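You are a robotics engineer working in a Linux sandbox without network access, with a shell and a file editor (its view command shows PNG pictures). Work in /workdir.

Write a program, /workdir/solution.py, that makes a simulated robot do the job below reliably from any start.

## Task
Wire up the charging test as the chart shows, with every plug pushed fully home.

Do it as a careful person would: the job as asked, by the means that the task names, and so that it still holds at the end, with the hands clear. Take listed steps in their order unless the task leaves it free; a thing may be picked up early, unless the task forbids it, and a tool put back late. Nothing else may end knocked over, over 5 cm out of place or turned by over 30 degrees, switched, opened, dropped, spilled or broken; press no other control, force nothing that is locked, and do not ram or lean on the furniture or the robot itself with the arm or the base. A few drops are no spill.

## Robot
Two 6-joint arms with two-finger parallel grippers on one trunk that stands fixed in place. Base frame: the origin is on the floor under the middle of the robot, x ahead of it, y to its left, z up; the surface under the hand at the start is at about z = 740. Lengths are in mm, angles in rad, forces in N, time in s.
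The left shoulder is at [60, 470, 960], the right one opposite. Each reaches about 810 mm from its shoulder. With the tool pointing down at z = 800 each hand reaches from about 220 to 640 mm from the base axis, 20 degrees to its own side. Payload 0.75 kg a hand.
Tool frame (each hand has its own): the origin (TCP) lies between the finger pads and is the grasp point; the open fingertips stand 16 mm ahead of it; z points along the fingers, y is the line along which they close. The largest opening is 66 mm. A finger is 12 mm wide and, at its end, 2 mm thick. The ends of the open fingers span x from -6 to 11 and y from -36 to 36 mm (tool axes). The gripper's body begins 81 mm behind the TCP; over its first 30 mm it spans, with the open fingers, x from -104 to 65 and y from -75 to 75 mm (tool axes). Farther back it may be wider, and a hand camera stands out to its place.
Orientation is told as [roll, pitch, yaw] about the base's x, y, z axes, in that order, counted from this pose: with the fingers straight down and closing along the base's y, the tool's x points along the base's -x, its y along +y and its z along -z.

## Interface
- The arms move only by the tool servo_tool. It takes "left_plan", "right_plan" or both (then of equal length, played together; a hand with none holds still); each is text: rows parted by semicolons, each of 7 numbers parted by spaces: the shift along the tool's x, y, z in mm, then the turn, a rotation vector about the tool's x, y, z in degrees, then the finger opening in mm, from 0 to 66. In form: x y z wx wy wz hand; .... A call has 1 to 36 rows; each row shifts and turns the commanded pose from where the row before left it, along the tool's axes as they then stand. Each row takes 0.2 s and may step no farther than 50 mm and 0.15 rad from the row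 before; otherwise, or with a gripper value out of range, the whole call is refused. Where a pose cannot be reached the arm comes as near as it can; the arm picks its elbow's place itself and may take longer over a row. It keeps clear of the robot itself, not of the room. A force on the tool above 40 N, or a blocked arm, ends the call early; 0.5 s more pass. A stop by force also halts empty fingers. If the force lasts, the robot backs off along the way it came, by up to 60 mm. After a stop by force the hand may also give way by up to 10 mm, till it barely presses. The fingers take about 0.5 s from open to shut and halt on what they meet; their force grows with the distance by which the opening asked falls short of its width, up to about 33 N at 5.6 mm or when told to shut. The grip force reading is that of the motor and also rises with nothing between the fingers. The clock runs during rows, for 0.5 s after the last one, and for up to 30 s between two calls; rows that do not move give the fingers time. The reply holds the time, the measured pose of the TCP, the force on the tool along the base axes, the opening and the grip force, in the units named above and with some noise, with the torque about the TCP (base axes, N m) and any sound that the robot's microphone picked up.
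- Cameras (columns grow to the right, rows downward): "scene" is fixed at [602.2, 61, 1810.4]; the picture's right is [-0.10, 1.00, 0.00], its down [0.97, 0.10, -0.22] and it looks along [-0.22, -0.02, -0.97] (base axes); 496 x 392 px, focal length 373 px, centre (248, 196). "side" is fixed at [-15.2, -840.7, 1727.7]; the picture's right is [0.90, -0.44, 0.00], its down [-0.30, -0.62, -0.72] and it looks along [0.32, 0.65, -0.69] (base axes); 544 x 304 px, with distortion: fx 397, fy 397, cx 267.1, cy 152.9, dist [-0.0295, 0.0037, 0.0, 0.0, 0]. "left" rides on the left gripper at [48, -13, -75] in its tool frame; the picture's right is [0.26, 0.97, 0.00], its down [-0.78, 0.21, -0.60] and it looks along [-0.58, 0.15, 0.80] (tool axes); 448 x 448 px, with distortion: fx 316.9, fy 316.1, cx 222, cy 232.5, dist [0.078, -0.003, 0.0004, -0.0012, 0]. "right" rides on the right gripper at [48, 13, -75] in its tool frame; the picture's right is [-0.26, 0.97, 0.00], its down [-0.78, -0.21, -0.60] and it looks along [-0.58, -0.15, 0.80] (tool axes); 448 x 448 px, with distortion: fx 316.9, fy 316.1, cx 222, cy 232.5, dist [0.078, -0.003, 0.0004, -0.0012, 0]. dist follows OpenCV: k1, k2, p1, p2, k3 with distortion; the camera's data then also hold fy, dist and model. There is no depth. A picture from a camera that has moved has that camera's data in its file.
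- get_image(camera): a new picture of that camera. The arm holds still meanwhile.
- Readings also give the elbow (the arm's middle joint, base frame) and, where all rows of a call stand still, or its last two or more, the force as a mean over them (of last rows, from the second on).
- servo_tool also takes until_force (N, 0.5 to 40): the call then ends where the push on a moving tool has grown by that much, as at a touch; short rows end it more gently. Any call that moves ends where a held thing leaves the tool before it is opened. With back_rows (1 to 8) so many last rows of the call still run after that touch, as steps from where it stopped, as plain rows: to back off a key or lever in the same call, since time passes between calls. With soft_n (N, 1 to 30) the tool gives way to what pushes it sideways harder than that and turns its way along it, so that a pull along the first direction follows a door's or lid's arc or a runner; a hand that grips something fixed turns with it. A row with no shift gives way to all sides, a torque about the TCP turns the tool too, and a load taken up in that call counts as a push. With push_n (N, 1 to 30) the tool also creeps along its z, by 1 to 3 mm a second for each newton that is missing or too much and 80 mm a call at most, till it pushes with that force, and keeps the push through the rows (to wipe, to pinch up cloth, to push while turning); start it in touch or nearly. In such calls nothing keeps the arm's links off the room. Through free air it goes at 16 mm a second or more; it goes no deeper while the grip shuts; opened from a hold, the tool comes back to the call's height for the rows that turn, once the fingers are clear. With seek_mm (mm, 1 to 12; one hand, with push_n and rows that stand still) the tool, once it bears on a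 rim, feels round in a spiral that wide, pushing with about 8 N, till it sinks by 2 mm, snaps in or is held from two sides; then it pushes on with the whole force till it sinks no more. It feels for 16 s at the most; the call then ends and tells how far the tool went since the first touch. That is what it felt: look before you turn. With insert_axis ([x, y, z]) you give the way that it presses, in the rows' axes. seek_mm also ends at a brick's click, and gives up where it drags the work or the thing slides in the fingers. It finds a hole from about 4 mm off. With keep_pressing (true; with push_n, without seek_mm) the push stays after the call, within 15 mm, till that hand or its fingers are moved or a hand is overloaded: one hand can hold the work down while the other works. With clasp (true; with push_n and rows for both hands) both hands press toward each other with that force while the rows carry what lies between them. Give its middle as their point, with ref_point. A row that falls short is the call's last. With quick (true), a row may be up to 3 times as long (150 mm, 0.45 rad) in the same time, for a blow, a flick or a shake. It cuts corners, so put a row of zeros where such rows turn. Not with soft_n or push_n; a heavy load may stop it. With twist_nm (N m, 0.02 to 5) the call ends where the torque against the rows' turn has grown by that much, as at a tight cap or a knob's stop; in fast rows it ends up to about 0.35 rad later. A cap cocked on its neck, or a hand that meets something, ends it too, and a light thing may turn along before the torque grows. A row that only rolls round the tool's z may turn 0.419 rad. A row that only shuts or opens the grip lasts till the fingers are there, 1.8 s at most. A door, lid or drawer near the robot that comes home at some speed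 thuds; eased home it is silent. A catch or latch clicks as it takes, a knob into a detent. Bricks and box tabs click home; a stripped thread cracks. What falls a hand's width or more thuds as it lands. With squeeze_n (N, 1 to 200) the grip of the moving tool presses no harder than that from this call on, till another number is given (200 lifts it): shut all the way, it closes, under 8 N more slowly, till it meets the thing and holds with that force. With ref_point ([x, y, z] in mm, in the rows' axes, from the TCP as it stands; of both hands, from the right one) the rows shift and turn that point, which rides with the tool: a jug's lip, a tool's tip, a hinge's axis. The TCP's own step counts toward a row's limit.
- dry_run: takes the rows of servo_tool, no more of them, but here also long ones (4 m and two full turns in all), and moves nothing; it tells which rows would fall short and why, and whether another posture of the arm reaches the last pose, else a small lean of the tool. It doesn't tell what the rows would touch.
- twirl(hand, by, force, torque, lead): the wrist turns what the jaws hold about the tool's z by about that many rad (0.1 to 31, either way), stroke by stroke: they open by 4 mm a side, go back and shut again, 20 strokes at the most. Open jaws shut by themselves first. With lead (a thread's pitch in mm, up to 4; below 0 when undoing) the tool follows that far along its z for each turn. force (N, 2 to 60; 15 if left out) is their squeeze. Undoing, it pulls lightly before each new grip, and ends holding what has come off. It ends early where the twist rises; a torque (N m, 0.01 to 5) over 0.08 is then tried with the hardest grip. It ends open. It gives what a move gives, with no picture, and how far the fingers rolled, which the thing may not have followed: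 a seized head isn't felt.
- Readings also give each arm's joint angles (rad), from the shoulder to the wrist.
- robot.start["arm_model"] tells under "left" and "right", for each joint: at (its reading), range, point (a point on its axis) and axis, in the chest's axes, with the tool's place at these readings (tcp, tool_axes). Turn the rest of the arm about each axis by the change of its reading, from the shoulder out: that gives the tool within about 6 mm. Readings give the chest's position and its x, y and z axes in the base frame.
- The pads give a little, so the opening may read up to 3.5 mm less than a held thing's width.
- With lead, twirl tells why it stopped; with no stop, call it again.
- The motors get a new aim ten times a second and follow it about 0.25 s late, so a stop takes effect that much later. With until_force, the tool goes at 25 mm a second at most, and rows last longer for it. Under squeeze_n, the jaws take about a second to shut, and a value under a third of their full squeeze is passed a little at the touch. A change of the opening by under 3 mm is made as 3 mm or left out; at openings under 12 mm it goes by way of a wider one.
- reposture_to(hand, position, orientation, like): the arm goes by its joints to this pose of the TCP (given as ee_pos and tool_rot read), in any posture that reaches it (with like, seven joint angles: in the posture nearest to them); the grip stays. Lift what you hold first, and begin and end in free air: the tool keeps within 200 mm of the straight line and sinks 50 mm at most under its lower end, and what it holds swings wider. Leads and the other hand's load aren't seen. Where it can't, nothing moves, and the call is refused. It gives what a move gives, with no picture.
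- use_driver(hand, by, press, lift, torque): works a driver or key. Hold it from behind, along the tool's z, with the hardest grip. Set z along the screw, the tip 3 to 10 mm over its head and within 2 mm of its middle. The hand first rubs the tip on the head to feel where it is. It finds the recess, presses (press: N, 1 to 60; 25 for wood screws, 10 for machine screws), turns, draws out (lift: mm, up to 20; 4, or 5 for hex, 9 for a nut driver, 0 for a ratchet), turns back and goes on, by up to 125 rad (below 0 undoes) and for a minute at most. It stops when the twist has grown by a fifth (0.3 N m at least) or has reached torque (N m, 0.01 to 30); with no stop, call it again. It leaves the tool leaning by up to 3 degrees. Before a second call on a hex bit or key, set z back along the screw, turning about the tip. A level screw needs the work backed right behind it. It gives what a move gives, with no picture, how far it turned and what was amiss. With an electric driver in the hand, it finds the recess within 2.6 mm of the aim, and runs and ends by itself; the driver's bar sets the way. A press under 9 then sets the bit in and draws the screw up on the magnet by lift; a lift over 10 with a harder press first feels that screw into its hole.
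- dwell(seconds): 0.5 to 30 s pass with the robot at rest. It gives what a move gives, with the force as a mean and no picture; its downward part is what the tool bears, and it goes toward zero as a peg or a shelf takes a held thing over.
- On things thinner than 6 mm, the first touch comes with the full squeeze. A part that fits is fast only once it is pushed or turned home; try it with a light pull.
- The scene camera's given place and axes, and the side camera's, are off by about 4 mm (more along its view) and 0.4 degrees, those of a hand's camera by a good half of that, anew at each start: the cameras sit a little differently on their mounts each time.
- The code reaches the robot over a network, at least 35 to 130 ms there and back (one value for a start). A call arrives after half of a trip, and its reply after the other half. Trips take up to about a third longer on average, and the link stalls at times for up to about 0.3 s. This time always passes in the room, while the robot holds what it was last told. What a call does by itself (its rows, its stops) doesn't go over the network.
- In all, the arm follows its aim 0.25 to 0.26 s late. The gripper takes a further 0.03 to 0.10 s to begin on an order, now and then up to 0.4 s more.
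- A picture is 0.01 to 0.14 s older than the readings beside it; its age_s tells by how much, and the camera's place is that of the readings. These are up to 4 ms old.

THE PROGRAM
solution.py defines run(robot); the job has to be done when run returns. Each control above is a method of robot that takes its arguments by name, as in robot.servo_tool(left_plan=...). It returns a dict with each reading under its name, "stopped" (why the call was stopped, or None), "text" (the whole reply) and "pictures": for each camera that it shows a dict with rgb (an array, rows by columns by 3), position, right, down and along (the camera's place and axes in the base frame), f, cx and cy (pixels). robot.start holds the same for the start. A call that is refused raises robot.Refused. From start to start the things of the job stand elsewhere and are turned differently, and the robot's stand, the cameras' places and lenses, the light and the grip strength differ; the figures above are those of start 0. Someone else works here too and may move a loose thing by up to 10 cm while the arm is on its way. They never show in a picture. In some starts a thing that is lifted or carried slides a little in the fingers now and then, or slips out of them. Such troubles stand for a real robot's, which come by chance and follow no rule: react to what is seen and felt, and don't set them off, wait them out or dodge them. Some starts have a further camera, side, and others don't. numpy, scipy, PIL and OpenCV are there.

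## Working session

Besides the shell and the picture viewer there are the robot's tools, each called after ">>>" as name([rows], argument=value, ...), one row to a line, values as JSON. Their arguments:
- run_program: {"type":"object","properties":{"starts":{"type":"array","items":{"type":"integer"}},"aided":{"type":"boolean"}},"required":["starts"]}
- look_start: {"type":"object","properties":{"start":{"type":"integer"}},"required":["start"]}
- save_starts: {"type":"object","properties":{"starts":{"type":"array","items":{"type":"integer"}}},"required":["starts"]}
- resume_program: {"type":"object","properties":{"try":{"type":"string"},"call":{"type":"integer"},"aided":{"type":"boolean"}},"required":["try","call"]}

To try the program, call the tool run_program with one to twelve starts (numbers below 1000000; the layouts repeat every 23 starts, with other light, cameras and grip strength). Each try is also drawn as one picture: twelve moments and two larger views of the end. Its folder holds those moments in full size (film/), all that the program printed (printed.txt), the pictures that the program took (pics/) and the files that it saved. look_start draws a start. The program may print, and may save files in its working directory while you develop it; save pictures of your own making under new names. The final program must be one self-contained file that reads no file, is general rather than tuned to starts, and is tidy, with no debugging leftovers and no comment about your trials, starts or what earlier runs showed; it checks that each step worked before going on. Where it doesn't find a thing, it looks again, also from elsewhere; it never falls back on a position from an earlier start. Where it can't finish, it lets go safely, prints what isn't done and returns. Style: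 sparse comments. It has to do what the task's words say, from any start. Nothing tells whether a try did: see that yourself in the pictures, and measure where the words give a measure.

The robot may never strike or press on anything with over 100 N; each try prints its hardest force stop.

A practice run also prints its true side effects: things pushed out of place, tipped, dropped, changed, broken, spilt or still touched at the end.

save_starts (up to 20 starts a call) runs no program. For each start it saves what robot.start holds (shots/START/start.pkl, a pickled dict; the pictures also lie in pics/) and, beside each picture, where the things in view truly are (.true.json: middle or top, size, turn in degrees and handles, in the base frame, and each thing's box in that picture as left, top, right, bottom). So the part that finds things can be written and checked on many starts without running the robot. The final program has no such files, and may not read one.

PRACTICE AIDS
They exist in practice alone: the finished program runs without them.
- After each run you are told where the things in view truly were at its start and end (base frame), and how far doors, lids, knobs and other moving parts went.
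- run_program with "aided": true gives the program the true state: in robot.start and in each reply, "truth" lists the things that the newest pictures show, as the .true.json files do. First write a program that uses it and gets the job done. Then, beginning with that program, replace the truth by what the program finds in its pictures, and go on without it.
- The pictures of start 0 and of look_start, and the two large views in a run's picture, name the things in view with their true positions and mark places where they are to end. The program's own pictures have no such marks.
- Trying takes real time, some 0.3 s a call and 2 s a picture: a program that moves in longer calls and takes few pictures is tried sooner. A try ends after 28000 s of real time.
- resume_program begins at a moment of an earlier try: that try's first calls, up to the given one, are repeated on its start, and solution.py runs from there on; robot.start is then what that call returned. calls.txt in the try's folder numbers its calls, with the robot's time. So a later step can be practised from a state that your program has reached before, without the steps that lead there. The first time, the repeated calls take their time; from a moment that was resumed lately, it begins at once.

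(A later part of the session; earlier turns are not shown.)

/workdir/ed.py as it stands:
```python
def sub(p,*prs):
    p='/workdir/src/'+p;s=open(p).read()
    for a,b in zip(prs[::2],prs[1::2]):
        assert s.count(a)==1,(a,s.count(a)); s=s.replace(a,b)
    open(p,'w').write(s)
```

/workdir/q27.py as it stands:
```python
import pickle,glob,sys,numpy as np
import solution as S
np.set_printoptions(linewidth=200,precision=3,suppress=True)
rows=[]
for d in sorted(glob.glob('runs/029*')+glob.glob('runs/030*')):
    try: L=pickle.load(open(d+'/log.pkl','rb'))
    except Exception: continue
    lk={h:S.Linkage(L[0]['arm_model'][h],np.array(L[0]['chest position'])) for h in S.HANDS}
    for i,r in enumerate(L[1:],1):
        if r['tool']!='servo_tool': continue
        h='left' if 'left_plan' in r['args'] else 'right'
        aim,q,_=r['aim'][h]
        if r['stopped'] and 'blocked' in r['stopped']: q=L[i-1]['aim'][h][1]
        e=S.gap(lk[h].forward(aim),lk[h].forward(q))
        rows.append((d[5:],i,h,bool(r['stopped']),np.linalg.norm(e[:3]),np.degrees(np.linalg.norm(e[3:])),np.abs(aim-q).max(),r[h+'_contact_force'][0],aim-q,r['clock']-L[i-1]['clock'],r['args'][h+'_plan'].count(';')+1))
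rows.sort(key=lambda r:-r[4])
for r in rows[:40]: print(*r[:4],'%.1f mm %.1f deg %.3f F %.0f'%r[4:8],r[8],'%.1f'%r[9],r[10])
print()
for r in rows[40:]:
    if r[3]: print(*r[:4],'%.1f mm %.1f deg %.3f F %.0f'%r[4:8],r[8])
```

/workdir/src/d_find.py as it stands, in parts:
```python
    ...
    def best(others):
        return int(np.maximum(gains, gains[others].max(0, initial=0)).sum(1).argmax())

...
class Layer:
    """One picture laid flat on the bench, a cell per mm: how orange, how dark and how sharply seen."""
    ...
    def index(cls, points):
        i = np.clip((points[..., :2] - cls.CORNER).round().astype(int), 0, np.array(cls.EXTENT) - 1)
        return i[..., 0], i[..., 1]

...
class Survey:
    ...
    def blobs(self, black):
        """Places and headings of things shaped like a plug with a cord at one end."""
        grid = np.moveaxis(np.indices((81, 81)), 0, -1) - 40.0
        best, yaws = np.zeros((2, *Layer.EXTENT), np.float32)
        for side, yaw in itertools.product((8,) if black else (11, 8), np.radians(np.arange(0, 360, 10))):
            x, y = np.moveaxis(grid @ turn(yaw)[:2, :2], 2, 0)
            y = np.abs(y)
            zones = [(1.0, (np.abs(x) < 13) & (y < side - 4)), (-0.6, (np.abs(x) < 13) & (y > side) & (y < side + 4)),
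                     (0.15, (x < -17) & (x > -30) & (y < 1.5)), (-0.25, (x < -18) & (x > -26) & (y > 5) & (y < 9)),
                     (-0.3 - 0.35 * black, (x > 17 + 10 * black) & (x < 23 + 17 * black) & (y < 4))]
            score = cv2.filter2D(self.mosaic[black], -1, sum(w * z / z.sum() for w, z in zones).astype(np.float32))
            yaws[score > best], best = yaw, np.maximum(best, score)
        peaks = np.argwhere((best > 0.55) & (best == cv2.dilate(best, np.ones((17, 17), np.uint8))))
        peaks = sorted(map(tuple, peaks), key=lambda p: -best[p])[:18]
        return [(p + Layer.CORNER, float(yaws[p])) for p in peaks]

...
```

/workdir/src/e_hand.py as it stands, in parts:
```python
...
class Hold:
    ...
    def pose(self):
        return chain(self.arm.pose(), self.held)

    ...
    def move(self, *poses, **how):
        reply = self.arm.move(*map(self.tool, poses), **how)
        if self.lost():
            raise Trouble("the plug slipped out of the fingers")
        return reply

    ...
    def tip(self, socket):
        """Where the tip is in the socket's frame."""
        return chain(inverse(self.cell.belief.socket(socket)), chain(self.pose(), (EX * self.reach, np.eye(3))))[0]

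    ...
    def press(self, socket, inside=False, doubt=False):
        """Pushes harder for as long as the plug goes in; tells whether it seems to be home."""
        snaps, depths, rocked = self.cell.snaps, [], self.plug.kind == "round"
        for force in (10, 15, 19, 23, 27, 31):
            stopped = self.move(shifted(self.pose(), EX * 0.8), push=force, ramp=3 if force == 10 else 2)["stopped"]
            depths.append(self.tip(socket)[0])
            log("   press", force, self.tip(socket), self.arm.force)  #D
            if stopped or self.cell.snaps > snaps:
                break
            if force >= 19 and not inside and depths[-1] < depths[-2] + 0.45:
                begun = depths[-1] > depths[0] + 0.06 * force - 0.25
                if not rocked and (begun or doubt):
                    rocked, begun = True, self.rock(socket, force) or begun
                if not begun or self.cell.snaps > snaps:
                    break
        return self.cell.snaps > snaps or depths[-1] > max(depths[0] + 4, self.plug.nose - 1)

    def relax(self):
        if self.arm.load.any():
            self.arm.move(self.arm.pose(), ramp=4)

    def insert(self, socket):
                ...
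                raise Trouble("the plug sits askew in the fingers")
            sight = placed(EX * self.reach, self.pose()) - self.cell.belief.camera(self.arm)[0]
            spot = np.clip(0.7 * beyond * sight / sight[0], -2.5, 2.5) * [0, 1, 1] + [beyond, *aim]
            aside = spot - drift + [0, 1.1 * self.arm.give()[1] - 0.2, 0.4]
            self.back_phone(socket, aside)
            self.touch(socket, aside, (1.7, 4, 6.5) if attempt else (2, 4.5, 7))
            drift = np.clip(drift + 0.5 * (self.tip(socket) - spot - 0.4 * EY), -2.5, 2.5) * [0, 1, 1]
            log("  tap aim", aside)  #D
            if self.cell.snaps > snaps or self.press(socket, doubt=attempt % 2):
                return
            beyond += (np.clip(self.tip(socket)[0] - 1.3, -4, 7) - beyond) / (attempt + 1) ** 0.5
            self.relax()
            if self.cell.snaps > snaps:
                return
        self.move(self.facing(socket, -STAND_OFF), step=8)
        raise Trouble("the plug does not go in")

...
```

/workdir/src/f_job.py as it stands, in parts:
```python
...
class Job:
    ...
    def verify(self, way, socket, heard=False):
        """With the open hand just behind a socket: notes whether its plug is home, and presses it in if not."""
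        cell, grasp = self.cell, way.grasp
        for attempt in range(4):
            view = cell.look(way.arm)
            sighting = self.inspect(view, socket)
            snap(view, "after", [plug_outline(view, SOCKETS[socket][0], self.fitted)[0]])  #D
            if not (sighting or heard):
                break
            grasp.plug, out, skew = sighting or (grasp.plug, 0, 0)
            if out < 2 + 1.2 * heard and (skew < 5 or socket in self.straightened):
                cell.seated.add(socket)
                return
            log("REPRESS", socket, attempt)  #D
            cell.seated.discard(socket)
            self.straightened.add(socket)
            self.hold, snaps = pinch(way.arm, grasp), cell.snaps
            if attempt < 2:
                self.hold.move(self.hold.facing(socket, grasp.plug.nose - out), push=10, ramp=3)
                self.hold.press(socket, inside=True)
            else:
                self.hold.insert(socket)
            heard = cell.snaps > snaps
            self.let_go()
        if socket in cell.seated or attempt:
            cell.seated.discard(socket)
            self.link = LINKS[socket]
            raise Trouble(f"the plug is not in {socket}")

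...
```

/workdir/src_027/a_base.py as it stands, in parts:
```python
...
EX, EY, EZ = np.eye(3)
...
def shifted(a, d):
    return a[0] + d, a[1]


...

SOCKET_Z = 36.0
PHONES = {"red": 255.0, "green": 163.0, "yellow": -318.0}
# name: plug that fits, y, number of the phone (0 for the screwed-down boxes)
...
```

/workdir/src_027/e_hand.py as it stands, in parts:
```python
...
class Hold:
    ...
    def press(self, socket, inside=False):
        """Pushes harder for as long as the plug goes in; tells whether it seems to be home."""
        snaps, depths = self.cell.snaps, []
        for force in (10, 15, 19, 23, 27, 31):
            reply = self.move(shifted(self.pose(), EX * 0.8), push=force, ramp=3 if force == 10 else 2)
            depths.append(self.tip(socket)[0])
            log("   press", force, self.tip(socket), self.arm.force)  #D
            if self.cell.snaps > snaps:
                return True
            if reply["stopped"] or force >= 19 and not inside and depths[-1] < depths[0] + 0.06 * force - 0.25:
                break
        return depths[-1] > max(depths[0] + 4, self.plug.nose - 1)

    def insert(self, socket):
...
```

View /workdir/runs/030_start21/s_0379_survey.jpg

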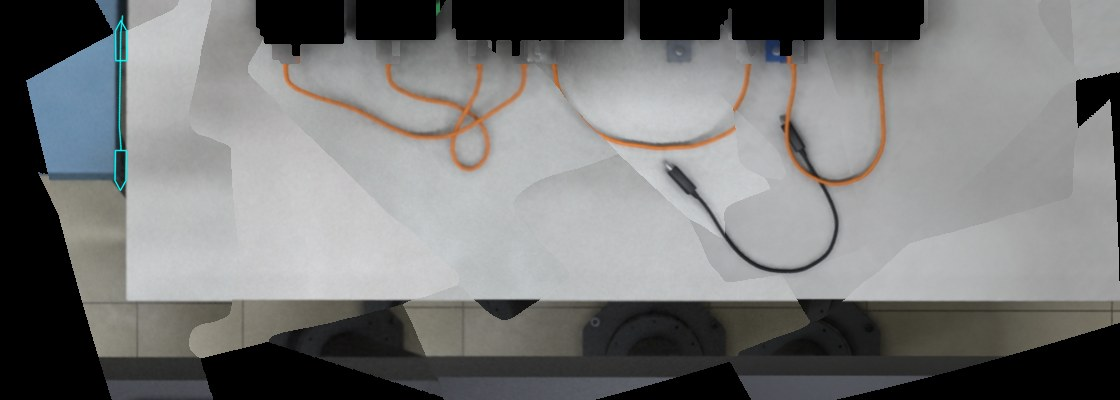

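```bash
cd /workdir && sed -i "s/r\['clock'\]-L\[i-1\]\['clock'\]/0/" q27.py && python3 q27.py; grep -H "  lead \|single" runs/018*/say.txt runs/027*/say.txt runs/029*/say.txt runs/030*/say.txt | grep -v 029_start13 | sed 's/array//g;s/  */ /g;s/runs.//;s/.say.txt//' | awk '{c=$(NF-2)+0; m=$NF+0; if (c>35 || m<12 || $2=="single") print}' | cut -c1-140
```

```text
029_start4 338 left True 157.8 mm 15.0 deg 0.231 F -2 [ 0.107 -0.109 -0.231  0.067  0.097 -0.204] 0.0 15
029_start1 140 left True 105.0 mm 8.3 deg 0.144 F 5 [-0.144 -0.017 -0.041 -0.059  0.003 -0.004] 0.0 3
030_start32 421 left True 104.9 mm 8.1 deg 0.152 F 3 [-0.152 -0.018 -0.045 -0.066  0.005 -0.01 ] 0.0 3
030_start39 289 left True 98.5 mm 8.0 deg 0.155 F 1 [-0.155 -0.023 -0.044 -0.069  0.009 -0.01 ] 0.0 3
029_start5 148 right True 97.9 mm 7.6 deg 0.141 F -3 [-0.141 -0.019 -0.036 -0.056  0.    -0.009] 0.0 3
029_start7 455 right True 95.9 mm 7.7 deg 0.144 F 2 [-0.144 -0.021 -0.043 -0.051  0.001 -0.008] 0.0 3
030_start32 420 left False 89.7 mm 7.0 deg 0.130 F -25 [-0.13  -0.017 -0.042 -0.052  0.004 -0.008] 0.0 3
029_start4 481 left False 89.2 mm 7.0 deg 0.120 F -24 [-0.12  -0.02  -0.029 -0.043 -0.004 -0.005] 0.0 3
029_start2 368 left True 88.0 mm 7.0 deg 0.132 F -0 [-0.132 -0.021 -0.034 -0.052  0.006 -0.009] 0.0 3
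030_start32 455 left False 88.0 mm 7.1 deg 0.124 F -24 [-0.124 -0.025 -0.039 -0.05  -0.    -0.005] 0.0 3
029_start1 139 left False 87.1 mm 7.1 deg 0.118 F -21 [-0.118 -0.02  -0.032 -0.048  0.003  0.002] 0.0 3
030_start12 335 left False 86.1 mm 7.4 deg 0.128 F -25 [-0.128 -0.019 -0.037 -0.047  0.012  0.   ] 0.0 3
030_start39 304 left True 85.4 mm 7.3 deg 0.134 F 0 [-0.134 -0.022 -0.044 -0.059  0.007 -0.003] 0.0 3
030_start32 433 left False 85.1 mm 7.0 deg 0.113 F -12 [-0.113 -0.05  -0.03  -0.037  0.003 -0.006] 0.0 2
030_start45 62 right False 84.7 mm 7.0 deg 0.119 F -24 [-0.119 -0.023 -0.037 -0.045  0.004 -0.002] 0.0 3
030_start32 434 left False 84.4 mm 7.0 deg 0.115 F -14 [-0.115 -0.052 -0.022 -0.041  0.015  0.002] 0.0 1
030_start15 219 left False 84.1 mm 6.6 deg 0.114 F -24 [-0.114 -0.024 -0.027 -0.041 -0.002 -0.006] 0.0 3
029_start2 490 left False 83.4 mm 7.1 deg 0.119 F -27 [-0.119 -0.014 -0.043 -0.047  0.     0.004] 0.0 3
029_start5 157 right False 83.0 mm 7.0 deg 0.113 F -19 [-0.113 -0.028 -0.027 -0.045  0.017 -0.002] 0.0 3
030_start39 288 left False 82.3 mm 6.9 deg 0.129 F -24 [-0.129 -0.024 -0.032 -0.057  0.011 -0.006] 0.0 3
030_start40 417 left False 82.1 mm 6.6 deg 0.114 F -19 [-0.114 -0.019 -0.029 -0.052  0.006 -0.003] 0.0 3
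029_start5 147 right False 81.8 mm 6.7 deg 0.115 F -17 [-0.115 -0.018 -0.032 -0.047  0.008 -0.005] 0.0 3
030_start45 265 right False 81.7 mm 6.8 deg 0.108 F -20 [-0.108 -0.021 -0.03  -0.048  0.002  0.004] 0.0 3
030_start32 243 left False 81.6 mm 6.7 deg 0.112 F -22 [-0.112 -0.017 -0.032 -0.047 -0.002  0.   ] 0.0 3
030_start14 218 right False 81.5 mm 6.8 deg 0.115 F -19 [-0.115 -0.025 -0.018 -0.047  0.001  0.007] 0.0 3
029_start7 414 right False 81.4 mm 6.6 deg 0.112 F -20 [-0.112 -0.02  -0.029 -0.041 -0.009 -0.004] 0.0 3
030_start12 381 left False 81.2 mm 6.8 deg 0.120 F -23 [-0.12  -0.019 -0.025 -0.048  0.002  0.007] 0.0 3
029_start2 500 left False 81.1 mm 6.6 deg 0.114 F -25 [-0.114 -0.015 -0.042 -0.042  0.009 -0.007] 0.0 3
030_start18 326 right False 80.8 mm 6.4 deg 0.112 F -25 [-0.112 -0.018 -0.037 -0.045 -0.005 -0.005] 0.0 3
029_start7 454 right False 80.7 mm 7.1 deg 0.118 F -20 [-0.118 -0.021 -0.038 -0.039  0.012  0.002] 0.0 3
029_start2 181 right False 80.5 mm 6.9 deg 0.122 F -26 [-0.122 -0.022 -0.032 -0.05   0.009  0.002] 0.0 3
030_start32 430 left False 78.8 mm 6.4 deg 0.111 F -24 [-0.111 -0.019 -0.044 -0.046  0.005 -0.005] 0.0 3
030_start14 174 right False 78.4 mm 7.4 deg 0.128 F -36 [-0.128 -0.026 -0.049 -0.048  0.001  0.003] 0.0 3
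029_start6 61 right False 78.1 mm 6.6 deg 0.111 F -21 [-0.111 -0.021 -0.025 -0.047  0.007  0.005] 0.0 3
029_start10 349 right False 78.0 mm 6.0 deg 0.107 F -17 [-0.107 -0.021 -0.03  -0.043 -0.004 -0.007] 0.0 3
029_start1 301 left False 77.8 mm 6.5 deg 0.113 F -23 [-0.113 -0.024 -0.037 -0.04   0.003 -0.003] 0.0 3
029_start5 266 left False 77.7 mm 6.7 deg 0.110 F -14 [-0.11  -0.053 -0.019 -0.042 -0.007  0.002] 0.0 2
030_start18 335 right False 77.4 mm 6.2 deg 0.105 F -20 [-0.105 -0.023 -0.034 -0.035  0.007 -0.007] 0.0 3
030_start15 308 left False 77.3 mm 6.5 deg 0.113 F -22 [-0.113 -0.025 -0.033 -0.043 -0.007 -0.001] 0.0 3
029_start5 288 left False 77.1 mm 6.8 deg 0.111 F -14 [-0.111 -0.052 -0.019 -0.038 -0.008  0.004] 0.0 2

018_start10:[37] lead (([-148., -136.]), 14, 0.81) (([-173., -34.]), 14, 0.86) cost 65 margin 5
018_start10:[37] lead (([-78., 155.]), -24, 0.75) (([-116., 53.]), -28, 0.86) cost 45 margin 13
018_start10:[110] lead (([-148., -136.]), 14, 0.85) (([-173., -35.]), 14, 0.89) cost 63 margin 12
018_start10:[110] lead (([-78., 155.]), -25, 0.76) (([-116., 53.]), -26, 0.86) cost 36 margin 39
018_start10:[190] lead (([-78., 155.]), -24, 0.76) (([-116., 53.]), -27, 0.88) cost 36 margin 16
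018_start10:[231] lead (([-116., 194.]), 3, 0.85) (([-123., 25.]), -8, 0.72) cost 50 margin 18
018_start10:[253] lead (([-77., 291.]), 34, 0.82) (([-29., 198.]), 33, 0.87) cost 56 margin 19
018_start10:[253] lead (([-118., 189.]), 32, 0.8) (([-128., -26.]), -29, 0.85) cost 42 margin 33
018_start10:[294] lead (([-117., 188.]), 28, 0.87) (([-128., -26.]), -28, 0.84) cost 38 margin 37
018_start10:[328] lead (([-123., 175.]), 38, 0.88) (([-128., -26.]), -27, 0.84) cost 45 margin 30
018_start10:[363] lead (([-162., 209.]), 35, 0.87) (([-127., -22.]), -37, 0.85) cost 40 margin 35
018_start10:[491] lead (([-84., 112.]), 7, 0.53) (([-127., -24.]), -14, 0.87) cost 55 margin 20
018_start10:[523] lead (([-87., 101.]), -7, 0.69) (([-160., 1.]), -37, 0.86) cost 51 margin 24
018_start10:[589] lead (([-87., 100.]), -7, 0.69) (([-161., 2.]), -31, 0.86) cost 43 margin 32
018_start11:[118] lead (([-129., -279.]), -23, 0.92) (([-262., -268.]), -127, 0.51) cost 69 margin 6
018_start11:[118] lead (([-92., 177.]), 6, 0.97) (([-81., 73.]), 3, 0.97) cost 47 margin 28
018_start11:[390] lead (([-83., 73.]), 5, 0.64) (([-91., 175.]), 10, 0.88) cost 70 margin 5
018_start11:[558] lead (([-82., 200.]), -46, 0.79) ('GREEN phone', 0, 1.0) cost -15 margin 4
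018_start11:[558] lead (([-78., 223.]), -17, 0.75) (([-177., 81.]), -51, 0.95) cost 18 margin 4
018_start11:[575] lead (([-81., 200.]), -46, 0.74) ('GREEN phone', 0, 1.0) cost -20 margin 4
018_start11:[575] lead (([-78., 224.]), -17, 0.86) (([-178., 81.]), -51, 0.84) cost 17 margin 4
018_start11:[594] lead (([-81., 200.]), -46, 0.78) ('GREEN phone', 0, 1.0) cost -20 margin 3
018_start11:[594] lead (([-78., 224.]), -17, 0.87) (([-177., 82.]), -50, 0.97) cost 9 margin 3
018_start11:[611] lead (([-82., 200.]), -45, 0.78) ('GREEN phone', 0, 1.0) cost -16 margin 4
018_start11:[611] lead (([-78., 223.]), -17, 0.81) (([-177., 81.]), -50, 0.94) cost 16 margin 4
018_start11:[672] lead (([-71., 201.]), -58, 0.8) ('GREEN phone', 0, 1.0) cost -23 margin 0
018_start11:[672] lead (([-64., 224.]), -30, 0.74) ('RED phone', 0, 1.0) cost -23 margin 0
018_start11:[689] lead (([-64., 223.]), -32, 0.82) ('GREEN phone', 0, 1.0) cost -28 margin 1
018_start11:[722] lead (([-68., 202.]), -56, 0.8) ('GREEN phone', 0, 1.0) cost -27 margin 1
018_start11:[722] lead (([-64., 225.]), -30, 0.77) ('RED phone', 0, 1.0) cost -27 margin 1
018_start3:[66] lead (([-150., -237.]), -16, 0.75) (([-183., -89.]), 8, 0.76) cost 63 margin 9
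018_start3:[101] lead (([-150., -237.]), -16, 0.75) (([-183., -89.]), 8, 0.77) cost 62 margin 10
018_start3:[313] lead (([-178., -89.]), 8, 0.68) (([-150., -237.]), -16, 0.77) cost 64 margin 11
018_start3:[354] lead (([-48., -6.]), 23, 0.91) (([-112., -33.]), 26, 0.47) cost 44 margin 19
018_start3:[407] lead (([-182., -89.]), 8, 0.96) (([-147., -238.]), -16, 0.56) cost 62 margin 13
018_start3:[442] lead (([-150., -237.]), -16, 0.71) (([-190., -90.]), 8, 0.7) cost 66 margin 9
018_start3:[442] lead (([-96., 4.]), 88, 0.86) (([-162., 4.]), 7, 0.73) cost 40 margin 32
018_start3:[528] lead (([-94., -43.]), 83, 0.64) (([-210., -60.]), 76, 0.69) cost 69 margin 6
018_start3:[565] lead (([-95., -43.]), 83, 0.65) (([-211., -60.]), 76, 0.7) cost 47 margin 28
018_start3:[613] lead (([-95., -43.]), 83, 0.65) (([-211., -60.]), 76, 0.69) cost 61 margin 14
018_start3:[634] lead (([-209., -55.]), 73, 0.53) (([-93., -39.]), 84, 0.57) cost 50 margin 7
018_start3:[669] lead (([-82., -40.]), -38, 0.86) (([-179., 217.]), 51, 0.85) cost 68 margin 7
018_start8:[151] lead (([-147., -35.]), 38, 0.42) (([-235., 34.]), 34, 0.67) cost 57 margin 18
018_start8:[267] lead (([-153., 278.]), -3, 0.89) (([-158., 174.]), -3, 0.8) cost 62 margin 13
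018_start8:[286] lead (([-153., 278.]), -4, 0.82) (([-158., 174.]), -3, 0.8) cost 64 margin 11
027_start0:[160] lead (([-75., 37.]), -2, 0.79) (([-76., -69.]), 1, 0.79) cost 66 margin 9
027_start0:[160] single narrow [-62. -10.] 0.76
027_start0:[243] single narrow [ -38. -239.] 0.64
027_start0:[355] single narrow [-102. 278.] 0.82
027_start10:[37] lead (([-148., -136.]), 14, 0.83) (([-173., -35.]), 13, 0.86) cost 65 margin 10
027_start10:[149] lead (([-77., 291.]), 34, 0.82) (([-29., 198.]), 34, 0.83) cost 53 margin 22
027_start10:[149] lead (([-77., 155.]), -28, 0.82) (([-116., 53.]), -28, 0.86) cost 37 margin 38
027_start10:[898] lead (([-201., 208.]), -92, 0.38) ('RED phone', 0, 1.0) cost 3 margin 7
027_start11:[154] single narrow [-107. -32.] 0.6
027_start19:[142] single narrow [-68. 89.] 0.86
027_start19:[232] single narrow [-68. 89.] 0.87
027_start19:[317] single narrow [-163. 241.] 0.93
027_start3:[151] lead (([-198., -22.]), 115, 0.6) (([-48., -12.]), 31, 0.86) cost 68 margin 4
027_start3:[235] lead (([-136., 52.]), -6, 0.5) (([-48., -12.]), 26, 0.92) cost 36 margin 20
027_start3:[235] lead (([-199., -30.]), -63, 0.64) (([-206., 9.]), 88, 0.62) cost 75 margin 0
027_start8:[155] single narrow [-147. -33.] 0.96
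027_start8:[268] single narrow [-158. 174.] 0.78
029_start1:[36] lead (([ -8., 438.]), 1, 0.8) (([-127., 439.]), 180, 0.49) cost 74 margin 1
029_start1:[73] single wide [-52. 126.] 0.82
029_start1:[115] lead (([ -9., 438.]), 1, 0.79) (([-126., 439.]), 179, 0.49) cost 74 margin 1
029_start1:[150] single narrow [-95. 49.] 0.99
029_start1:[194] lead (([-153., -124.]), -3, 0.48) (([-154., -239.]), -4, 0.77) cost 57 margin 12
029_start1:[312] single narrow [-24. 304.] 0.97
029_start10:[152] single narrow [-29. 198.] 0.79
029_start10:[247] single narrow [-29. 198.] 0.83
029_start2:[155] single narrow [-38. 190.] 0.91
029_start2:[239] single narrow [-38. 190.] 0.91
029_start2:[323] lead ('HUB 1', 0, 1.0) (([-167., -6.]), -59, 0.95) cost -51 margin 4
029_start2:[323] lead (([-104., 262.]), 48, 0.94) (([-141., 2.]), -55, 0.97) cost 8 margin 4
029_start2:[340] lead ('HUB 1', 0, 1.0) (([-167., -7.]), -60, 0.98) cost -52 margin 4
029_start2:[340] lead (([-104., 262.]), 48, 0.88) (([-141., 2.]), -56, 0.97) cost 7 margin 4
029_start4:[176] lead (([-183., 47.]), 2, 0.58) (([-85., 142.]), -13, 1.0) cost 50 margin 1
029_start4:[176] single wide [-62. 244.] 0.98
029_start5:[71] lead (([-73., 133.]), -10, 0.75) (([-89., 29.]), -5, 0.74) cost 71 margin 4
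029_start5:[71] single narrow [-51. 92.] 0.88
029_start6:[37] lead (([-163., -234.]), -14, 0.91) (([-140., -132.]), -14, 0.82) cost 63 margin 12
029_start6:[70] single wide [-161. -287.] 0.84
029_start7:[151] single narrow [-122. 73.] 0.88
029_start7:[238] lead (([-38., 272.]), 16, 0.65) (([-63., 371.]), 35, 0.53) cost 53 margin 22
030_start12:[76] single wide [-54. 157.] 0.71
030_start12:[234] lead (([-55., 158.]), -38, 0.81) (([-117., 75.]), 142, 0.98) cost 72 margin 3
030_start13:[166] single narrow [-89. -70.] 0.96
030_start14:[35] lead (([-122., 274.]), -8, 0.98) (([-139., 171.]), -10, 0.85) cost 8 margin 11
030_start14:[70] single narrow [-78. -90.] 0.91
030_start14:[148] lead (([-69., 189.]), -19, 0.87) (([-102., 90.]), -19, 0.83) cost 57 margin 18
030_start14:[148] single narrow [-139. 171.] 0.85
030_start15:[37] lead (([-91., 271.]), -10, 0.9) (([-109., 167.]), -8, 0.9) cost 39 margin 36
030_start15:[234] lead (([-26., 328.]), -25, 0.82) (([-70., 233.]), -21, 0.79) cost 54 margin 21
030_start15:[321] lead (([-26., 328.]), -23, 0.83) (([-70., 233.]), -21, 0.81) cost 57 margin 18
030_start18:[37] lead (([-191., -106.]), -14, 0.78) (([-214., -208.]), -14, 0.99) cost 50 margin 25
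030_start18:[152] single wide [-115. 78.] 0.76
030_start18:[253] lead (([-200., 144.]), 25, 0.57) (([-110., 77.]), 28, 0.68) cost 67 margin 8
030_start21:[37] lead (([-145., -114.]), 1, 0.51) (([-153., -218.]), -2, 0.95) cost 71 margin 4
030_start21:[113] single round [-141. -122.] 0.76
030_start21:[204] single round [-141. -122.] 0.75
030_start21:[293] single round [-141. -122.] 0.77
030_start21:[379] lead (([-126., 439.]), 179, 0.47) (([ -6., 438.]), 1, 0.76) cost 74 margin 1
030_start21:[448] lead (([-140., -3.]), 6, 0.96) (([-190., -122.]), -15, 0.79) cost 64 margin 11
030_start32:[160] lead (([-94., 94.]), -4, 0.81) (([-101., -10.]), -4, 0.8) cost 67 margin 8
030_start39:[67] lead (([-105., 87.]), 23, 0.6) (([-60., -18.]), -7, 0.89) cost 49 margin 26
030_start39:[108] lead (([-156., 181.]), 29, 0.94) (([-102., 86.]), 22, 0.52) cost 37 margin 28
030_start39:[216] single narrow [-131. 139.] 0.96
030_start39:[314] single narrow [-132. 139.] 0.62
030_start40:[71] lead (([-152., -45.]), -9, 0.65) (([-24., 134.]), 0, 0.92) cost 73 margin 2
030_start40:[228] single narrow [-24. 134.] 0.93
030_start40:[309] single narrow [-21. 300.] 0.97
```

```bash
cd /workdir && python3 - <<'EOF'
from ed import sub
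sub('d_find.py',
'''        peaks = np.argwhere((best > 0.55)''','''        best[:, Layer.index(EY * BENCH_EDGE)[1]:] = 0
        peaks = np.argwhere((best > 0.55)''')
sub('a_base.py','''SOCKET_Z = 36.0
''','''SOCKET_Z, BENCH_EDGE = 36.0, 430.0
''')
sub('e_hand.py',
'''        """Pushes harder for as long as the plug goes in; tells whether it seems to be home."""
''','''        """Pushes harder for as long as the plug goes in; gives the depth of its tip after each push."""
''',
'''            stopped = self.move(shifted(self.pose(), EX * 0.8), push=force, ramp=3 if force == 10 else 2)["stopped"]
''','''            self.move(shifted(self.pose(), EX * 0.8), push=force, ramp=2 if self.arm.load.any() else 2 + force // 8)
''',
'''            if stopped or self.cell.snaps > snaps:
''','''            if self.cell.snaps > snaps or depths[-1] < depths[0] - 1:
''',
'''        return self.cell.snaps > snaps or depths[-1] > max(depths[0] + 4, self.plug.nose - 1)
''','''        return depths
''',
'''            if self.cell.snaps > snaps or self.press(socket, doubt=attempt % 2):
                return
            beyond += (np.clip(self.tip(socket)[0] - 1.3, -4, 7) - beyond) / (attempt + 1) ** 0.5
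            self.relax()
            if self.cell.snaps > snaps:
                return
''','''            depths = self.press(socket, doubt=attempt % 2)
            self.relax()
            if self.cell.snaps > snaps or depths[-1] > max(depths[0] + 4, self.plug.nose - 1):
                return
            if abs(depths[-1] - depths[0]) < 1.2:
                beyond += (np.clip(depths[-1] - 1.3, -4, 7) - beyond) / (attempt + 1) ** 0.5
''')
sub('f_job.py',
'''                self.hold.press(socket, inside=True)
''','''                if cell.snaps == snaps:
                    self.hold.press(socket, inside=True)
''')
EOF
grep -n "self.cell.snaps > snaps or self.press\|def press" -A3 src/e_hand.py | head; ./mk.sh a_ b_ c_ d_ e_ f_; sed -n '/def insert/,/def pull/p' src/e_hand.py
```

```text
242:    def press(self, socket, inside=False, doubt=False):
243-        """Pushes harder for as long as the plug goes in; gives the depth of its tip after each push."""
244-        snaps, depths, rocked = self.cell.snaps, [], self.plug.kind == "round"
245-        for force in (10, 15, 19, 23, 27, 31):
    def insert(self, socket):
        """Sets the tip on the socket and pushes the plug home; after a miss it backs off and aims anew.

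        Pictures tell least about the plug's distance from the camera; the depth at which a miss ends makes up for that.
        """
        beyond, drift, snaps, black = 0.0, np.zeros(3), self.cell.snaps, self.plug.kind == "round"
        for attempt, aim in enumerate(AIMS):
            if not attempt or black:
                self.move(self.facing(socket, -STAND_OFF), step=25, rest=1)
                self.look(0.5, [1, 2, 1])
            self.move(self.facing(socket, -15), self.facing(socket, -7), step=8)
            self.look(0.3 * (not black), [0.5, 1.5, 0.5])
            tool = self.tool(self.facing(socket, self.plug.nose - 2 + beyond))
            if self.arm.ease([tool]) < 0.02 or not self.cell.clear(self.arm, tool, self.width, socket):
                raise Trouble("the plug sits askew in the fingers")
            sight = placed(EX * self.reach, self.pose()) - self.cell.belief.camera(self.arm)[0]
            spot = np.clip(0.7 * beyond * sight / sight[0], -2.5, 2.5) * [0, 1, 1] + [beyond, *aim]
            aside = spot - drift + [0, 1.1 * self.arm.give()[1] - 0.2, 0.4]
            self.back_phone(socket, aside)
            self.touch(socket, aside, (1.7, 4, 6.5) if attempt else (2, 4.5, 7))
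            drift = np.clip(drift + 0.5 * (self.tip(socket) - spot - 0.4 * EY), -2.5, 2.5) * [0, 1, 1]
            log("  tap aim", aside)  #D
            depths = self.press(socket, doubt=attempt % 2)
            self.relax()
            if self.cell.snaps > snaps or depths[-1] > max(depths[0] + 4, self.plug.nose - 1):
                return
            if abs(depths[-1] - depths[0]) < 1.2:
                beyond += (np.clip(depths[-1] - 1.3, -4, 7) - beyond) / (attempt + 1) ** 0.5
        self.move(self.facing(socket, -STAND_OFF), step=8)
        raise Trouble("the plug does not go in")

    def pull(self):
```

>>> run_program(starts=[13,20,23,26,31,34,42,59])

```text
start 13: the program ran to its end; ended at 1184 s after 726 calls; force stops 0; side effects: none; picture: runs/031_start13/film.png
truly, at the start (base frame, mm): charging lead middle [306.0, 300.0, 742.0]; wide plug middle [398.0, 346.0, 744.0], turned -94.0 degrees; narrow plug middle [391.0, 242.0, 744.0], turned -94.0 degrees; charging lead middle [228.0, 157.0, 742.0]; wide plug middle [316.0, 211.0, 744.0], turned -89.0 degrees; narrow plug middle [318.0, 107.0, 744.0], turned -89.0 degrees; charging lead middle [273.0, -55.0, 742.0]; wide plug middle [370.0, -19.0, 744.0], turned -101.0 degrees; narrow plug middle [351.0, -122.0, 744.0], turned -101.0 degrees; charging lead middle [256.0, -455.0, 742.0]; wide plug middle [309.0, -366.0, 744.0], turned -62.0 degrees; narrow plug middle [359.0, -458.0, 744.0], turned -62.0 degrees; power lead middle [269.0, -207.0, 742.0]; round plug middle [368.0, -177.0, 745.0], turned -103.0 degrees; round plug middle [345.0, -278.0, 745.0], turned -103.0 degrees; cased phone middle [511.0, 113.0, 776.0], turned -90.0 degrees
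truly, at the end (base frame, mm): charging lead middle [363.0, 96.0, 760.0]; wide plug middle [426.0, -10.0, 776.0], turned -91.0 degrees; narrow plug middle [427.0, 205.0, 776.0], turned -90.0 degrees; charging lead middle [357.0, 95.0, 761.0]; wide plug middle [426.0, 31.0, 776.0], turned -91.0 degrees; narrow plug middle [427.0, 114.0, 776.0], turned -91.0 degrees; charging lead middle [352.0, -150.0, 764.0]; wide plug middle [426.0, -50.0, 776.0], turned -89.0 degrees; narrow plug middle [427.0, -248.0, 776.0], turned -90.0 degrees; charging lead middle [339.0, -330.0, 760.0]; wide plug middle [426.0, -288.0, 776.0], turned -90.0 degrees; narrow plug middle [427.0, -368.0, 776.0], turned -90.0 degrees; power lead middle [339.0, -130.0, 756.0]; round plug middle [427.0, -90.0, 776.0], turned -90.0 degrees; round plug middle [426.0, -170.0, 776.0], turned -89.0 degrees; speaker cover middle [418.0, 550.0, 754.0], turned -90.0 degrees

start 20: the program ran to its end; ended at 729 s after 444 calls; force stops 0; side effects: none; picture: runs/031_start20/film.png
truly, at the start (base frame, mm): charging lead middle [424.0, 293.0, 742.0]; wide plug middle [520.0, 330.0, 744.0], turned -100.0 degrees; narrow plug middle [502.0, 227.0, 744.0], turned -100.0 degrees; charging lead middle [365.0, 37.0, 742.0]; wide plug middle [422.0, 115.0, 744.0], turned -61.0 degrees; narrow plug middle [472.0, 23.0, 744.0], turned -61.0 degrees; charging lead middle [317.0, -97.0, 742.0]; wide plug middle [380.0, -16.0, 744.0], turned -68.0 degrees; narrow plug middle [421.0, -112.0, 744.0], turned -71.0 degrees; charging lead middle [343.0, -403.0, 742.0]; wide plug middle [440.0, -369.0, 744.0], turned -102.0 degrees; narrow plug middle [419.0, -471.0, 744.0], turned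 -102.0 degrees; power lead middle [310.0, -205.0, 742.0]; round plug middle [401.0, -152.0, 745.0], turned -87.0 degrees; round plug middle [399.0, -256.0, 745.0], turned -91.0 degrees; cased phone middle [611.0, 113.0, 776.0], turned -90.0 degrees
truly, at the end (base frame, mm): charging lead middle [456.0, 55.0, 759.0]; wide plug middle [526.0, 31.0, 776.0], turned -91.0 degrees; narrow plug middle [527.0, 113.0, 776.0], turned -90.0 degrees; charging lead middle [451.0, -146.0, 765.0]; wide plug middle [526.0, -50.0, 776.0], turned -88.0 degrees; narrow plug middle [527.0, -248.0, 776.0], turned -90.0 degrees; charging lead middle [461.0, 102.0, 764.0]; wide plug middle [526.0, -10.0, 776.0], turned -91.0 degrees; narrow plug middle [527.0, 205.0, 776.0], turned -90.0 degrees; charging lead middle [440.0, -328.0, 759.0]; wide plug middle [527.0, -288.0, 776.0], turned -90.0 degrees; narrow plug middle [527.0, -368.0, 776.0], turned -90.0 degrees; power lead middle [439.0, -130.0, 757.0]; round plug middle [527.0, -90.0, 776.0], turned -90.0 degrees; round plug middle [527.0, -170.0, 776.0], turned -89.0 degrees; speaker cover middle [518.0, 550.0, 754.0], turned -90.0 degrees

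start 23: the program ran to its end; ended at 708 s after 477 calls; force stops 0; side effects: none; picture: runs/031_start23/film.png
truly, at the start (base frame, mm): charging lead middle [366.0, 351.0, 742.0]; wide plug middle [466.0, 376.0, 744.0], turned -106.0 degrees; narrow plug middle [437.0, 277.0, 744.0], turned -106.0 degrees; charging lead middle [367.0, -25.0, 742.0]; wide plug middle [398.0, 66.0, 744.0], turned -56.0 degrees; narrow plug middle [477.0, -9.0, 744.0], turned -54.0 degrees; charging lead middle [376.0, -16.0, 743.0]; wide plug middle [466.0, 36.0, 744.0], turned -92.0 degrees; narrow plug middle [463.0, -69.0, 744.0], turned -88.0 degrees; charging lead middle [274.0, -347.0, 741.0]; wide plug middle [336.0, -265.0, 744.0], turned -68.0 degrees; narrow plug middle [376.0, -361.0, 744.0], turned -68.0 degrees; power lead middle [357.0, -157.0, 742.0]; round plug middle [457.0, -130.0, 745.0], turned -105.0 degrees; round plug middle [431.0, -230.0, 745.0], turned -105.0 degrees; cased phone middle [598.0, -318.0, 776.0], turned -90.0 degrees
truly, at the end (base frame, mm): charging lead middle [460.0, 147.0, 764.0]; wide plug middle [526.0, 40.0, 775.0], turned -91.0 degrees; narrow plug middle [527.0, 255.0, 776.0], turned -89.0 degrees; charging lead middle [459.0, 143.0, 759.0]; wide plug middle [526.0, 81.0, 776.0], turned -91.0 degrees; narrow plug middle [527.0, 163.0, 776.0], turned -90.0 degrees; charging lead middle [452.0, -100.0, 764.0]; wide plug middle [526.0, 0.0, 776.0], turned -89.0 degrees; narrow plug middle [527.0, -198.0, 776.0], turned -90.0 degrees; charging lead middle [440.0, -278.0, 758.0]; wide plug middle [526.0, -238.0, 776.0], turned -90.0 degrees; narrow plug middle [527.0, -318.0, 776.0], turned -90.0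 degrees; power lead middle [439.0, -79.0, 757.0]; round plug middle [527.0, -40.0, 776.0], turned -90.0 degrees; round plug middle [527.0, -120.0, 776.0], turned -90.0 degrees; speaker cover middle [518.0, 600.0, 754.0], turned -90.0 degrees

start 26: the program ran to its end; ended at 722 s after 482 calls; force stops 0; side effects: none; picture: runs/031_start26/film.png
truly, at the start (base frame, mm): charging lead middle [246.0, 237.0, 742.0]; wide plug middle [347.0, 255.0, 744.0], turned -111.0 degrees; narrow plug middle [311.0, 157.0, 744.0], turned -111.0 degrees; charging lead middle [334.0, -14.0, 742.0]; wide plug middle [375.0, 76.0, 744.0], turned -61.0 degrees; narrow plug middle [442.0, -11.0, 744.0], turned -58.0 degrees; charging lead middle [334.0, -8.0, 744.0]; wide plug middle [433.0, 34.0, 744.0], turned -97.0 degrees; narrow plug middle [411.0, -70.0, 744.0], turned -93.0 degrees; charging lead middle [315.0, -340.0, 742.0]; wide plug middle [407.0, -294.0, 744.0], turned -95.0 degrees; narrow plug middle [399.0, -398.0, 744.0], turned -95.0 degrees; power lead middle [265.0, -169.0, 742.0]; round plug middle [364.0, -137.0, 745.0], turned -102.0 degrees; round plug middle [342.0, -239.0, 745.0], turned -102.0 degrees; cased phone middle [561.0, -318.0, 776.0], turned -90.0 degrees
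truly, at the end (base frame, mm): charging lead middle [410.0, 150.0, 766.0]; wide plug middle [476.0, 40.0, 776.0], turned -90.0 degrees; narrow plug middle [477.0, 255.0, 776.0], turned -90.0 degrees; charging lead middle [406.0, 139.0, 759.0]; wide plug middle [476.0, 81.0, 776.0], turned -91.0 degrees; narrow plug middle [477.0, 163.0, 776.0], turned -90.0 degrees; charging lead middle [402.0, -98.0, 765.0]; wide plug middle [477.0, 0.0, 776.0], turned -90.0 degrees; narrow plug middle [477.0, -198.0, 776.0], turned -91.0 degrees; charging lead middle [390.0, -279.0, 758.0]; wide plug middle [477.0, -238.0, 776.0], turned -90.0 degrees; narrow plug middle [476.0, -318.0, 776.0], turned -89.0 degrees; power lead middle [389.0, -80.0, 757.0]; round plug middle [477.0, -40.0, 776.0], turned -90.0 degrees; round plug middle [477.0, -120.0, 776.0], turned -89.0 degrees; speaker cover middle [468.0, 600.0, 754.0], turned -90.0 degrees

start 31: the program ran to its end; ended at 1138 s after 738 calls; force stops 1, the hardest at 40 N; side effects: none; picture: runs/031_start31/film.png
truly, at the start (base frame, mm): charging lead middle [247.0, 330.0, 742.0]; wide plug middle [339.0, 377.0, 744.0], turned -93.0 degrees; narrow plug middle [333.0, 273.0, 744.0], turned -93.0 degrees; charging lead middle [384.0, 407.0, 742.0]; wide plug middle [469.0, 384.0, 744.0], turned -125.0 degrees; narrow plug middle [409.0, 299.0, 744.0], turned -125.0 degrees; charging lead middle [240.0, 63.0, 742.0]; wide plug middle [285.0, 156.0, 744.0], turned -57.0 degrees; narrow plug middle [342.0, 69.0, 744.0], turned -57.0 degrees; charging lead middle [361.0, -287.0, 742.0]; wide plug middle [453.0, -240.0, 744.0], turned -94.0 degrees; narrow plug middle [446.0, -344.0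, 744.0], turned -94.0 degrees; power lead middle [285.0, -78.0, 742.0]; round plug middle [373.0, -23.0, 745.0], turned -88.0 degrees; round plug middle [376.0, -127.0, 745.0], turned -88.0 degrees; cased phone middle [561.0, 263.0, 776.0], turned -90.0 degrees
truly, at the end (base frame, mm): charging lead middle [405.0, 237.0, 759.0]; wide plug middle [476.0, 180.0, 776.0], turned -90.0 degrees; narrow plug middle [477.0, 263.0, 776.0], turned -90.0 degrees; charging lead middle [403.0, 9.0, 771.0]; wide plug middle [476.0, 100.0, 776.0], turned -90.0 degrees; narrow plug middle [477.0, -98.0, 776.0], turned -90.0 degrees; charging lead middle [411.0, 247.0, 764.0]; wide plug middle [476.0, 141.0, 776.0], turned -91.0 degrees; narrow plug middle [476.0, 355.0, 776.0], turned -90.0 degrees; charging lead middle [390.0, -179.0, 758.0]; wide plug middle [476.0, -138.0, 776.0], turned -90.0 degrees; narrow plug middle [477.0, -218.0, 776.0], turned -90.0 degrees; power lead middle [389.0, 20.0, 761.0]; round plug middle [477.0, 60.0, 776.0], turned -91.0 degrees; round plug middle [476.0, -20.0, 776.0], turned -90.0 degrees; blue return box left inner wall middle [373.0, -603.0, 741.0], turned to 0.0 degrees (shut 90.0, open 0.0)
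truly, parts that move: blue return box left inner wall turns from 90 (shut) to 0 (open) degrees: 0 at the start, 0 to 0 on the way, 0 at the end

start 34: the program ran to its end; ended at 1234 s after 794 calls; force stops 1, the hardest at 40 N; side effects: none; picture: runs/031_start34/film.png
truly, at the start (base frame, mm): charging lead middle [358.0, 90.0, 742.0]; wide plug middle [401.0, 183.0, 744.0], turned -55.0 degrees; narrow plug middle [460.0, 98.0, 744.0], turned -55.0 degrees; charging lead middle [315.0, 70.0, 743.0]; wide plug middle [399.0, 127.0, 744.0], turned -84.0 degrees; narrow plug middle [409.0, 24.0, 744.0], turned -84.0 degrees; charging lead middle [280.0, -89.0, 742.0]; wide plug middle [323.0, 4.0, 744.0], turned -56.0 degrees; narrow plug middle [382.0, -82.0, 744.0], turned -56.0 degrees; charging lead middle [260.0, -344.0, 742.0]; wide plug middle [362.0, -331.0, 744.0], turned -113.0 degrees; narrow plug middle [321.0, -426.0, 744.0], turned -113.0 degrees; power lead middle [319.0, -211.0, 742.0]; round plug middle [419.0, -183.0, 745.0], turned -105.0 degrees; round plug middle [393.0, -284.0, 745.0], turned -105.0 degrees; cased phone middle [561.0, 113.0, 776.0], turned -90.0 degrees
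truly, at the end (base frame, mm): charging lead middle [405.0, 86.0, 760.0]; wide plug middle [476.0, 31.0, 776.0], turned -91.0 degrees; narrow plug middle [477.0, 113.0, 776.0], turned -90.0 degrees; charging lead middle [402.0, -147.0, 764.0]; wide plug middle [476.0, -50.0, 776.0], turned -89.0 degrees; narrow plug middle [477.0, -248.0, 776.0], turned -90.0 degrees; charging lead middle [412.0, 97.0, 764.0]; wide plug middle [476.0, -10.0, 776.0], turned -90.0 degrees; narrow plug middle [477.0, 205.0, 776.0], turned -90.0 degrees; charging lead middle [390.0, -329.0, 759.0]; wide plug middle [476.0, -288.0, 776.0], turned -90.0 degrees; narrow plug middle [477.0, -369.0, 776.0], turned -90.0 degrees; power lead middle [364.0, -119.0, 762.0]; round plug middle [325.0, -244.0, 745.0], turned -4.0 degrees; round plug middle [477.0, -90.0, 776.0], turned 92.0 degrees; speaker cover middle [468.0, 550.0, 754.0], turned -90.0 degrees
Not done: HUB IN to SUPPLY OUT

start 42: the program ran to its end; ended at 747 s after 500 calls; force stops 0; side effects: none; picture: runs/031_start42/film.png
truly, at the start (base frame, mm): charging lead middle [312.0, 218.0, 742.0]; wide plug middle [413.0, 237.0, 744.0], turned -111.0 degrees; narrow plug middle [377.0, 139.0, 744.0], turned -110.0 degrees; charging lead middle [365.0, 31.0, 742.0]; wide plug middle [423.0, 82.0, 744.0], turned -62.0 degrees; narrow plug middle [472.0, -10.0, 744.0], turned -62.0 degrees; charging lead middle [269.0, -32.0, 741.0]; wide plug middle [350.0, 33.0, 745.0], turned -81.0 degrees; narrow plug middle [364.0, -70.0, 744.0], turned -82.0 degrees; charging lead middle [315.0, -443.0, 742.0]; wide plug middle [372.0, -357.0, 744.0], turned -65.0 degrees; narrow plug middle [417.0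, -451.0, 744.0], turned -65.0 degrees; power lead middle [347.0, -175.0, 742.0]; round plug middle [443.0, -136.0, 745.0], turned -98.0 degrees; round plug middle [428.0, -239.0, 745.0], turned -98.0 degrees; cased phone middle [611.0, 63.0, 776.0], turned -90.0 degrees
truly, at the end (base frame, mm): charging lead middle [462.0, 45.0, 763.0]; wide plug middle [526.0, -60.0, 776.0], turned -90.0 degrees; narrow plug middle [527.0, 155.0, 776.0], turned -90.0 degrees; charging lead middle [455.0, -187.0, 766.0]; wide plug middle [526.0, -101.0, 776.0], turned -89.0 degrees; narrow plug middle [526.0, -298.0, 776.0], turned -88.0 degrees; charging lead middle [456.0, 37.0, 759.0]; wide plug middle [526.0, -20.0, 776.0], turned -91.0 degrees; narrow plug middle [527.0, 63.0, 776.0], turned -90.0 degrees; charging lead middle [439.0, -380.0, 760.0]; wide plug middle [526.0, -338.0, 776.0], turned -89.0 degrees; narrow plug middle [527.0, -419.0, 776.0], turned -90.0 degrees; power lead middle [439.0, -179.0, 757.0]; round plug middle [527.0, -140.0, 776.0], turned -90.0 degrees; round plug middle [527.0, -220.0, 776.0], turned -89.0 degrees; cased phone middle [611.0, -418.0, 776.0], turned -90.0 degrees

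start 59: the program ran to its end; ended at 1012 s after 606 calls; force stops 0; side effects: none; picture: runs/031_start59/film.png
truly, at the start (base frame, mm): charging lead middle [306.0, 300.0, 742.0]; wide plug middle [398.0, 346.0, 744.0], turned -94.0 degrees; narrow plug middle [391.0, 242.0, 744.0], turned -94.0 degrees; charging lead middle [228.0, 157.0, 742.0]; wide plug middle [316.0, 211.0, 744.0], turned -89.0 degrees; narrow plug middle [318.0, 107.0, 744.0], turned -89.0 degrees; charging lead middle [273.0, -55.0, 742.0]; wide plug middle [370.0, -19.0, 744.0], turned -101.0 degrees; narrow plug middle [351.0, -122.0, 744.0], turned -101.0 degrees; charging lead middle [256.0, -455.0, 742.0]; wide plug middle [309.0, -366.0, 744.0], turned -62.0 degrees; narrow plug middle [359.0, -458.0, 744.0], turned -62.0 degrees; power lead middle [269.0, -207.0, 742.0]; round plug middle [368.0, -177.0, 745.0], turned -103.0 degrees; round plug middle [345.0, -278.0, 745.0], turned -103.0 degrees; cased phone middle [511.0, 113.0, 776.0], turned -90.0 degrees
truly, at the end (base frame, mm): charging lead middle [351.0, 80.0, 763.0]; wide plug middle [426.0, 30.0, 776.0], turned -91.0 degrees; narrow plug middle [427.0, 113.0, 776.0], turned -90.0 degrees; charging lead middle [228.0, 157.0, 742.0]; wide plug middle [316.0, 211.0, 744.0], turned -89.0 degrees; narrow plug middle [318.0, 107.0, 744.0], turned -89.0 degrees; charging lead middle [353.0, -149.0, 763.0]; wide plug middle [426.0, -50.0, 776.0], turned -90.0 degrees; narrow plug middle [427.0, -248.0, 776.0], turned -90.0 degrees; charging lead middle [339.0, -330.0, 759.0]; wide plug middle [427.0, -288.0, 776.0], turned -90.0 degrees; narrow plug middle [427.0, -368.0, 776.0], turned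 -90.0 degrees; power lead middle [340.0, -136.0, 755.0]; round plug middle [427.0, -90.0, 776.0], turned -90.0 degrees; round plug middle [426.0, -170.0, 775.0], turned -89.0 degrees; cased phone middle [511.0, -368.0, 776.0], turned -90.0 degrees
Not done: HUB 2 to RED phone
```

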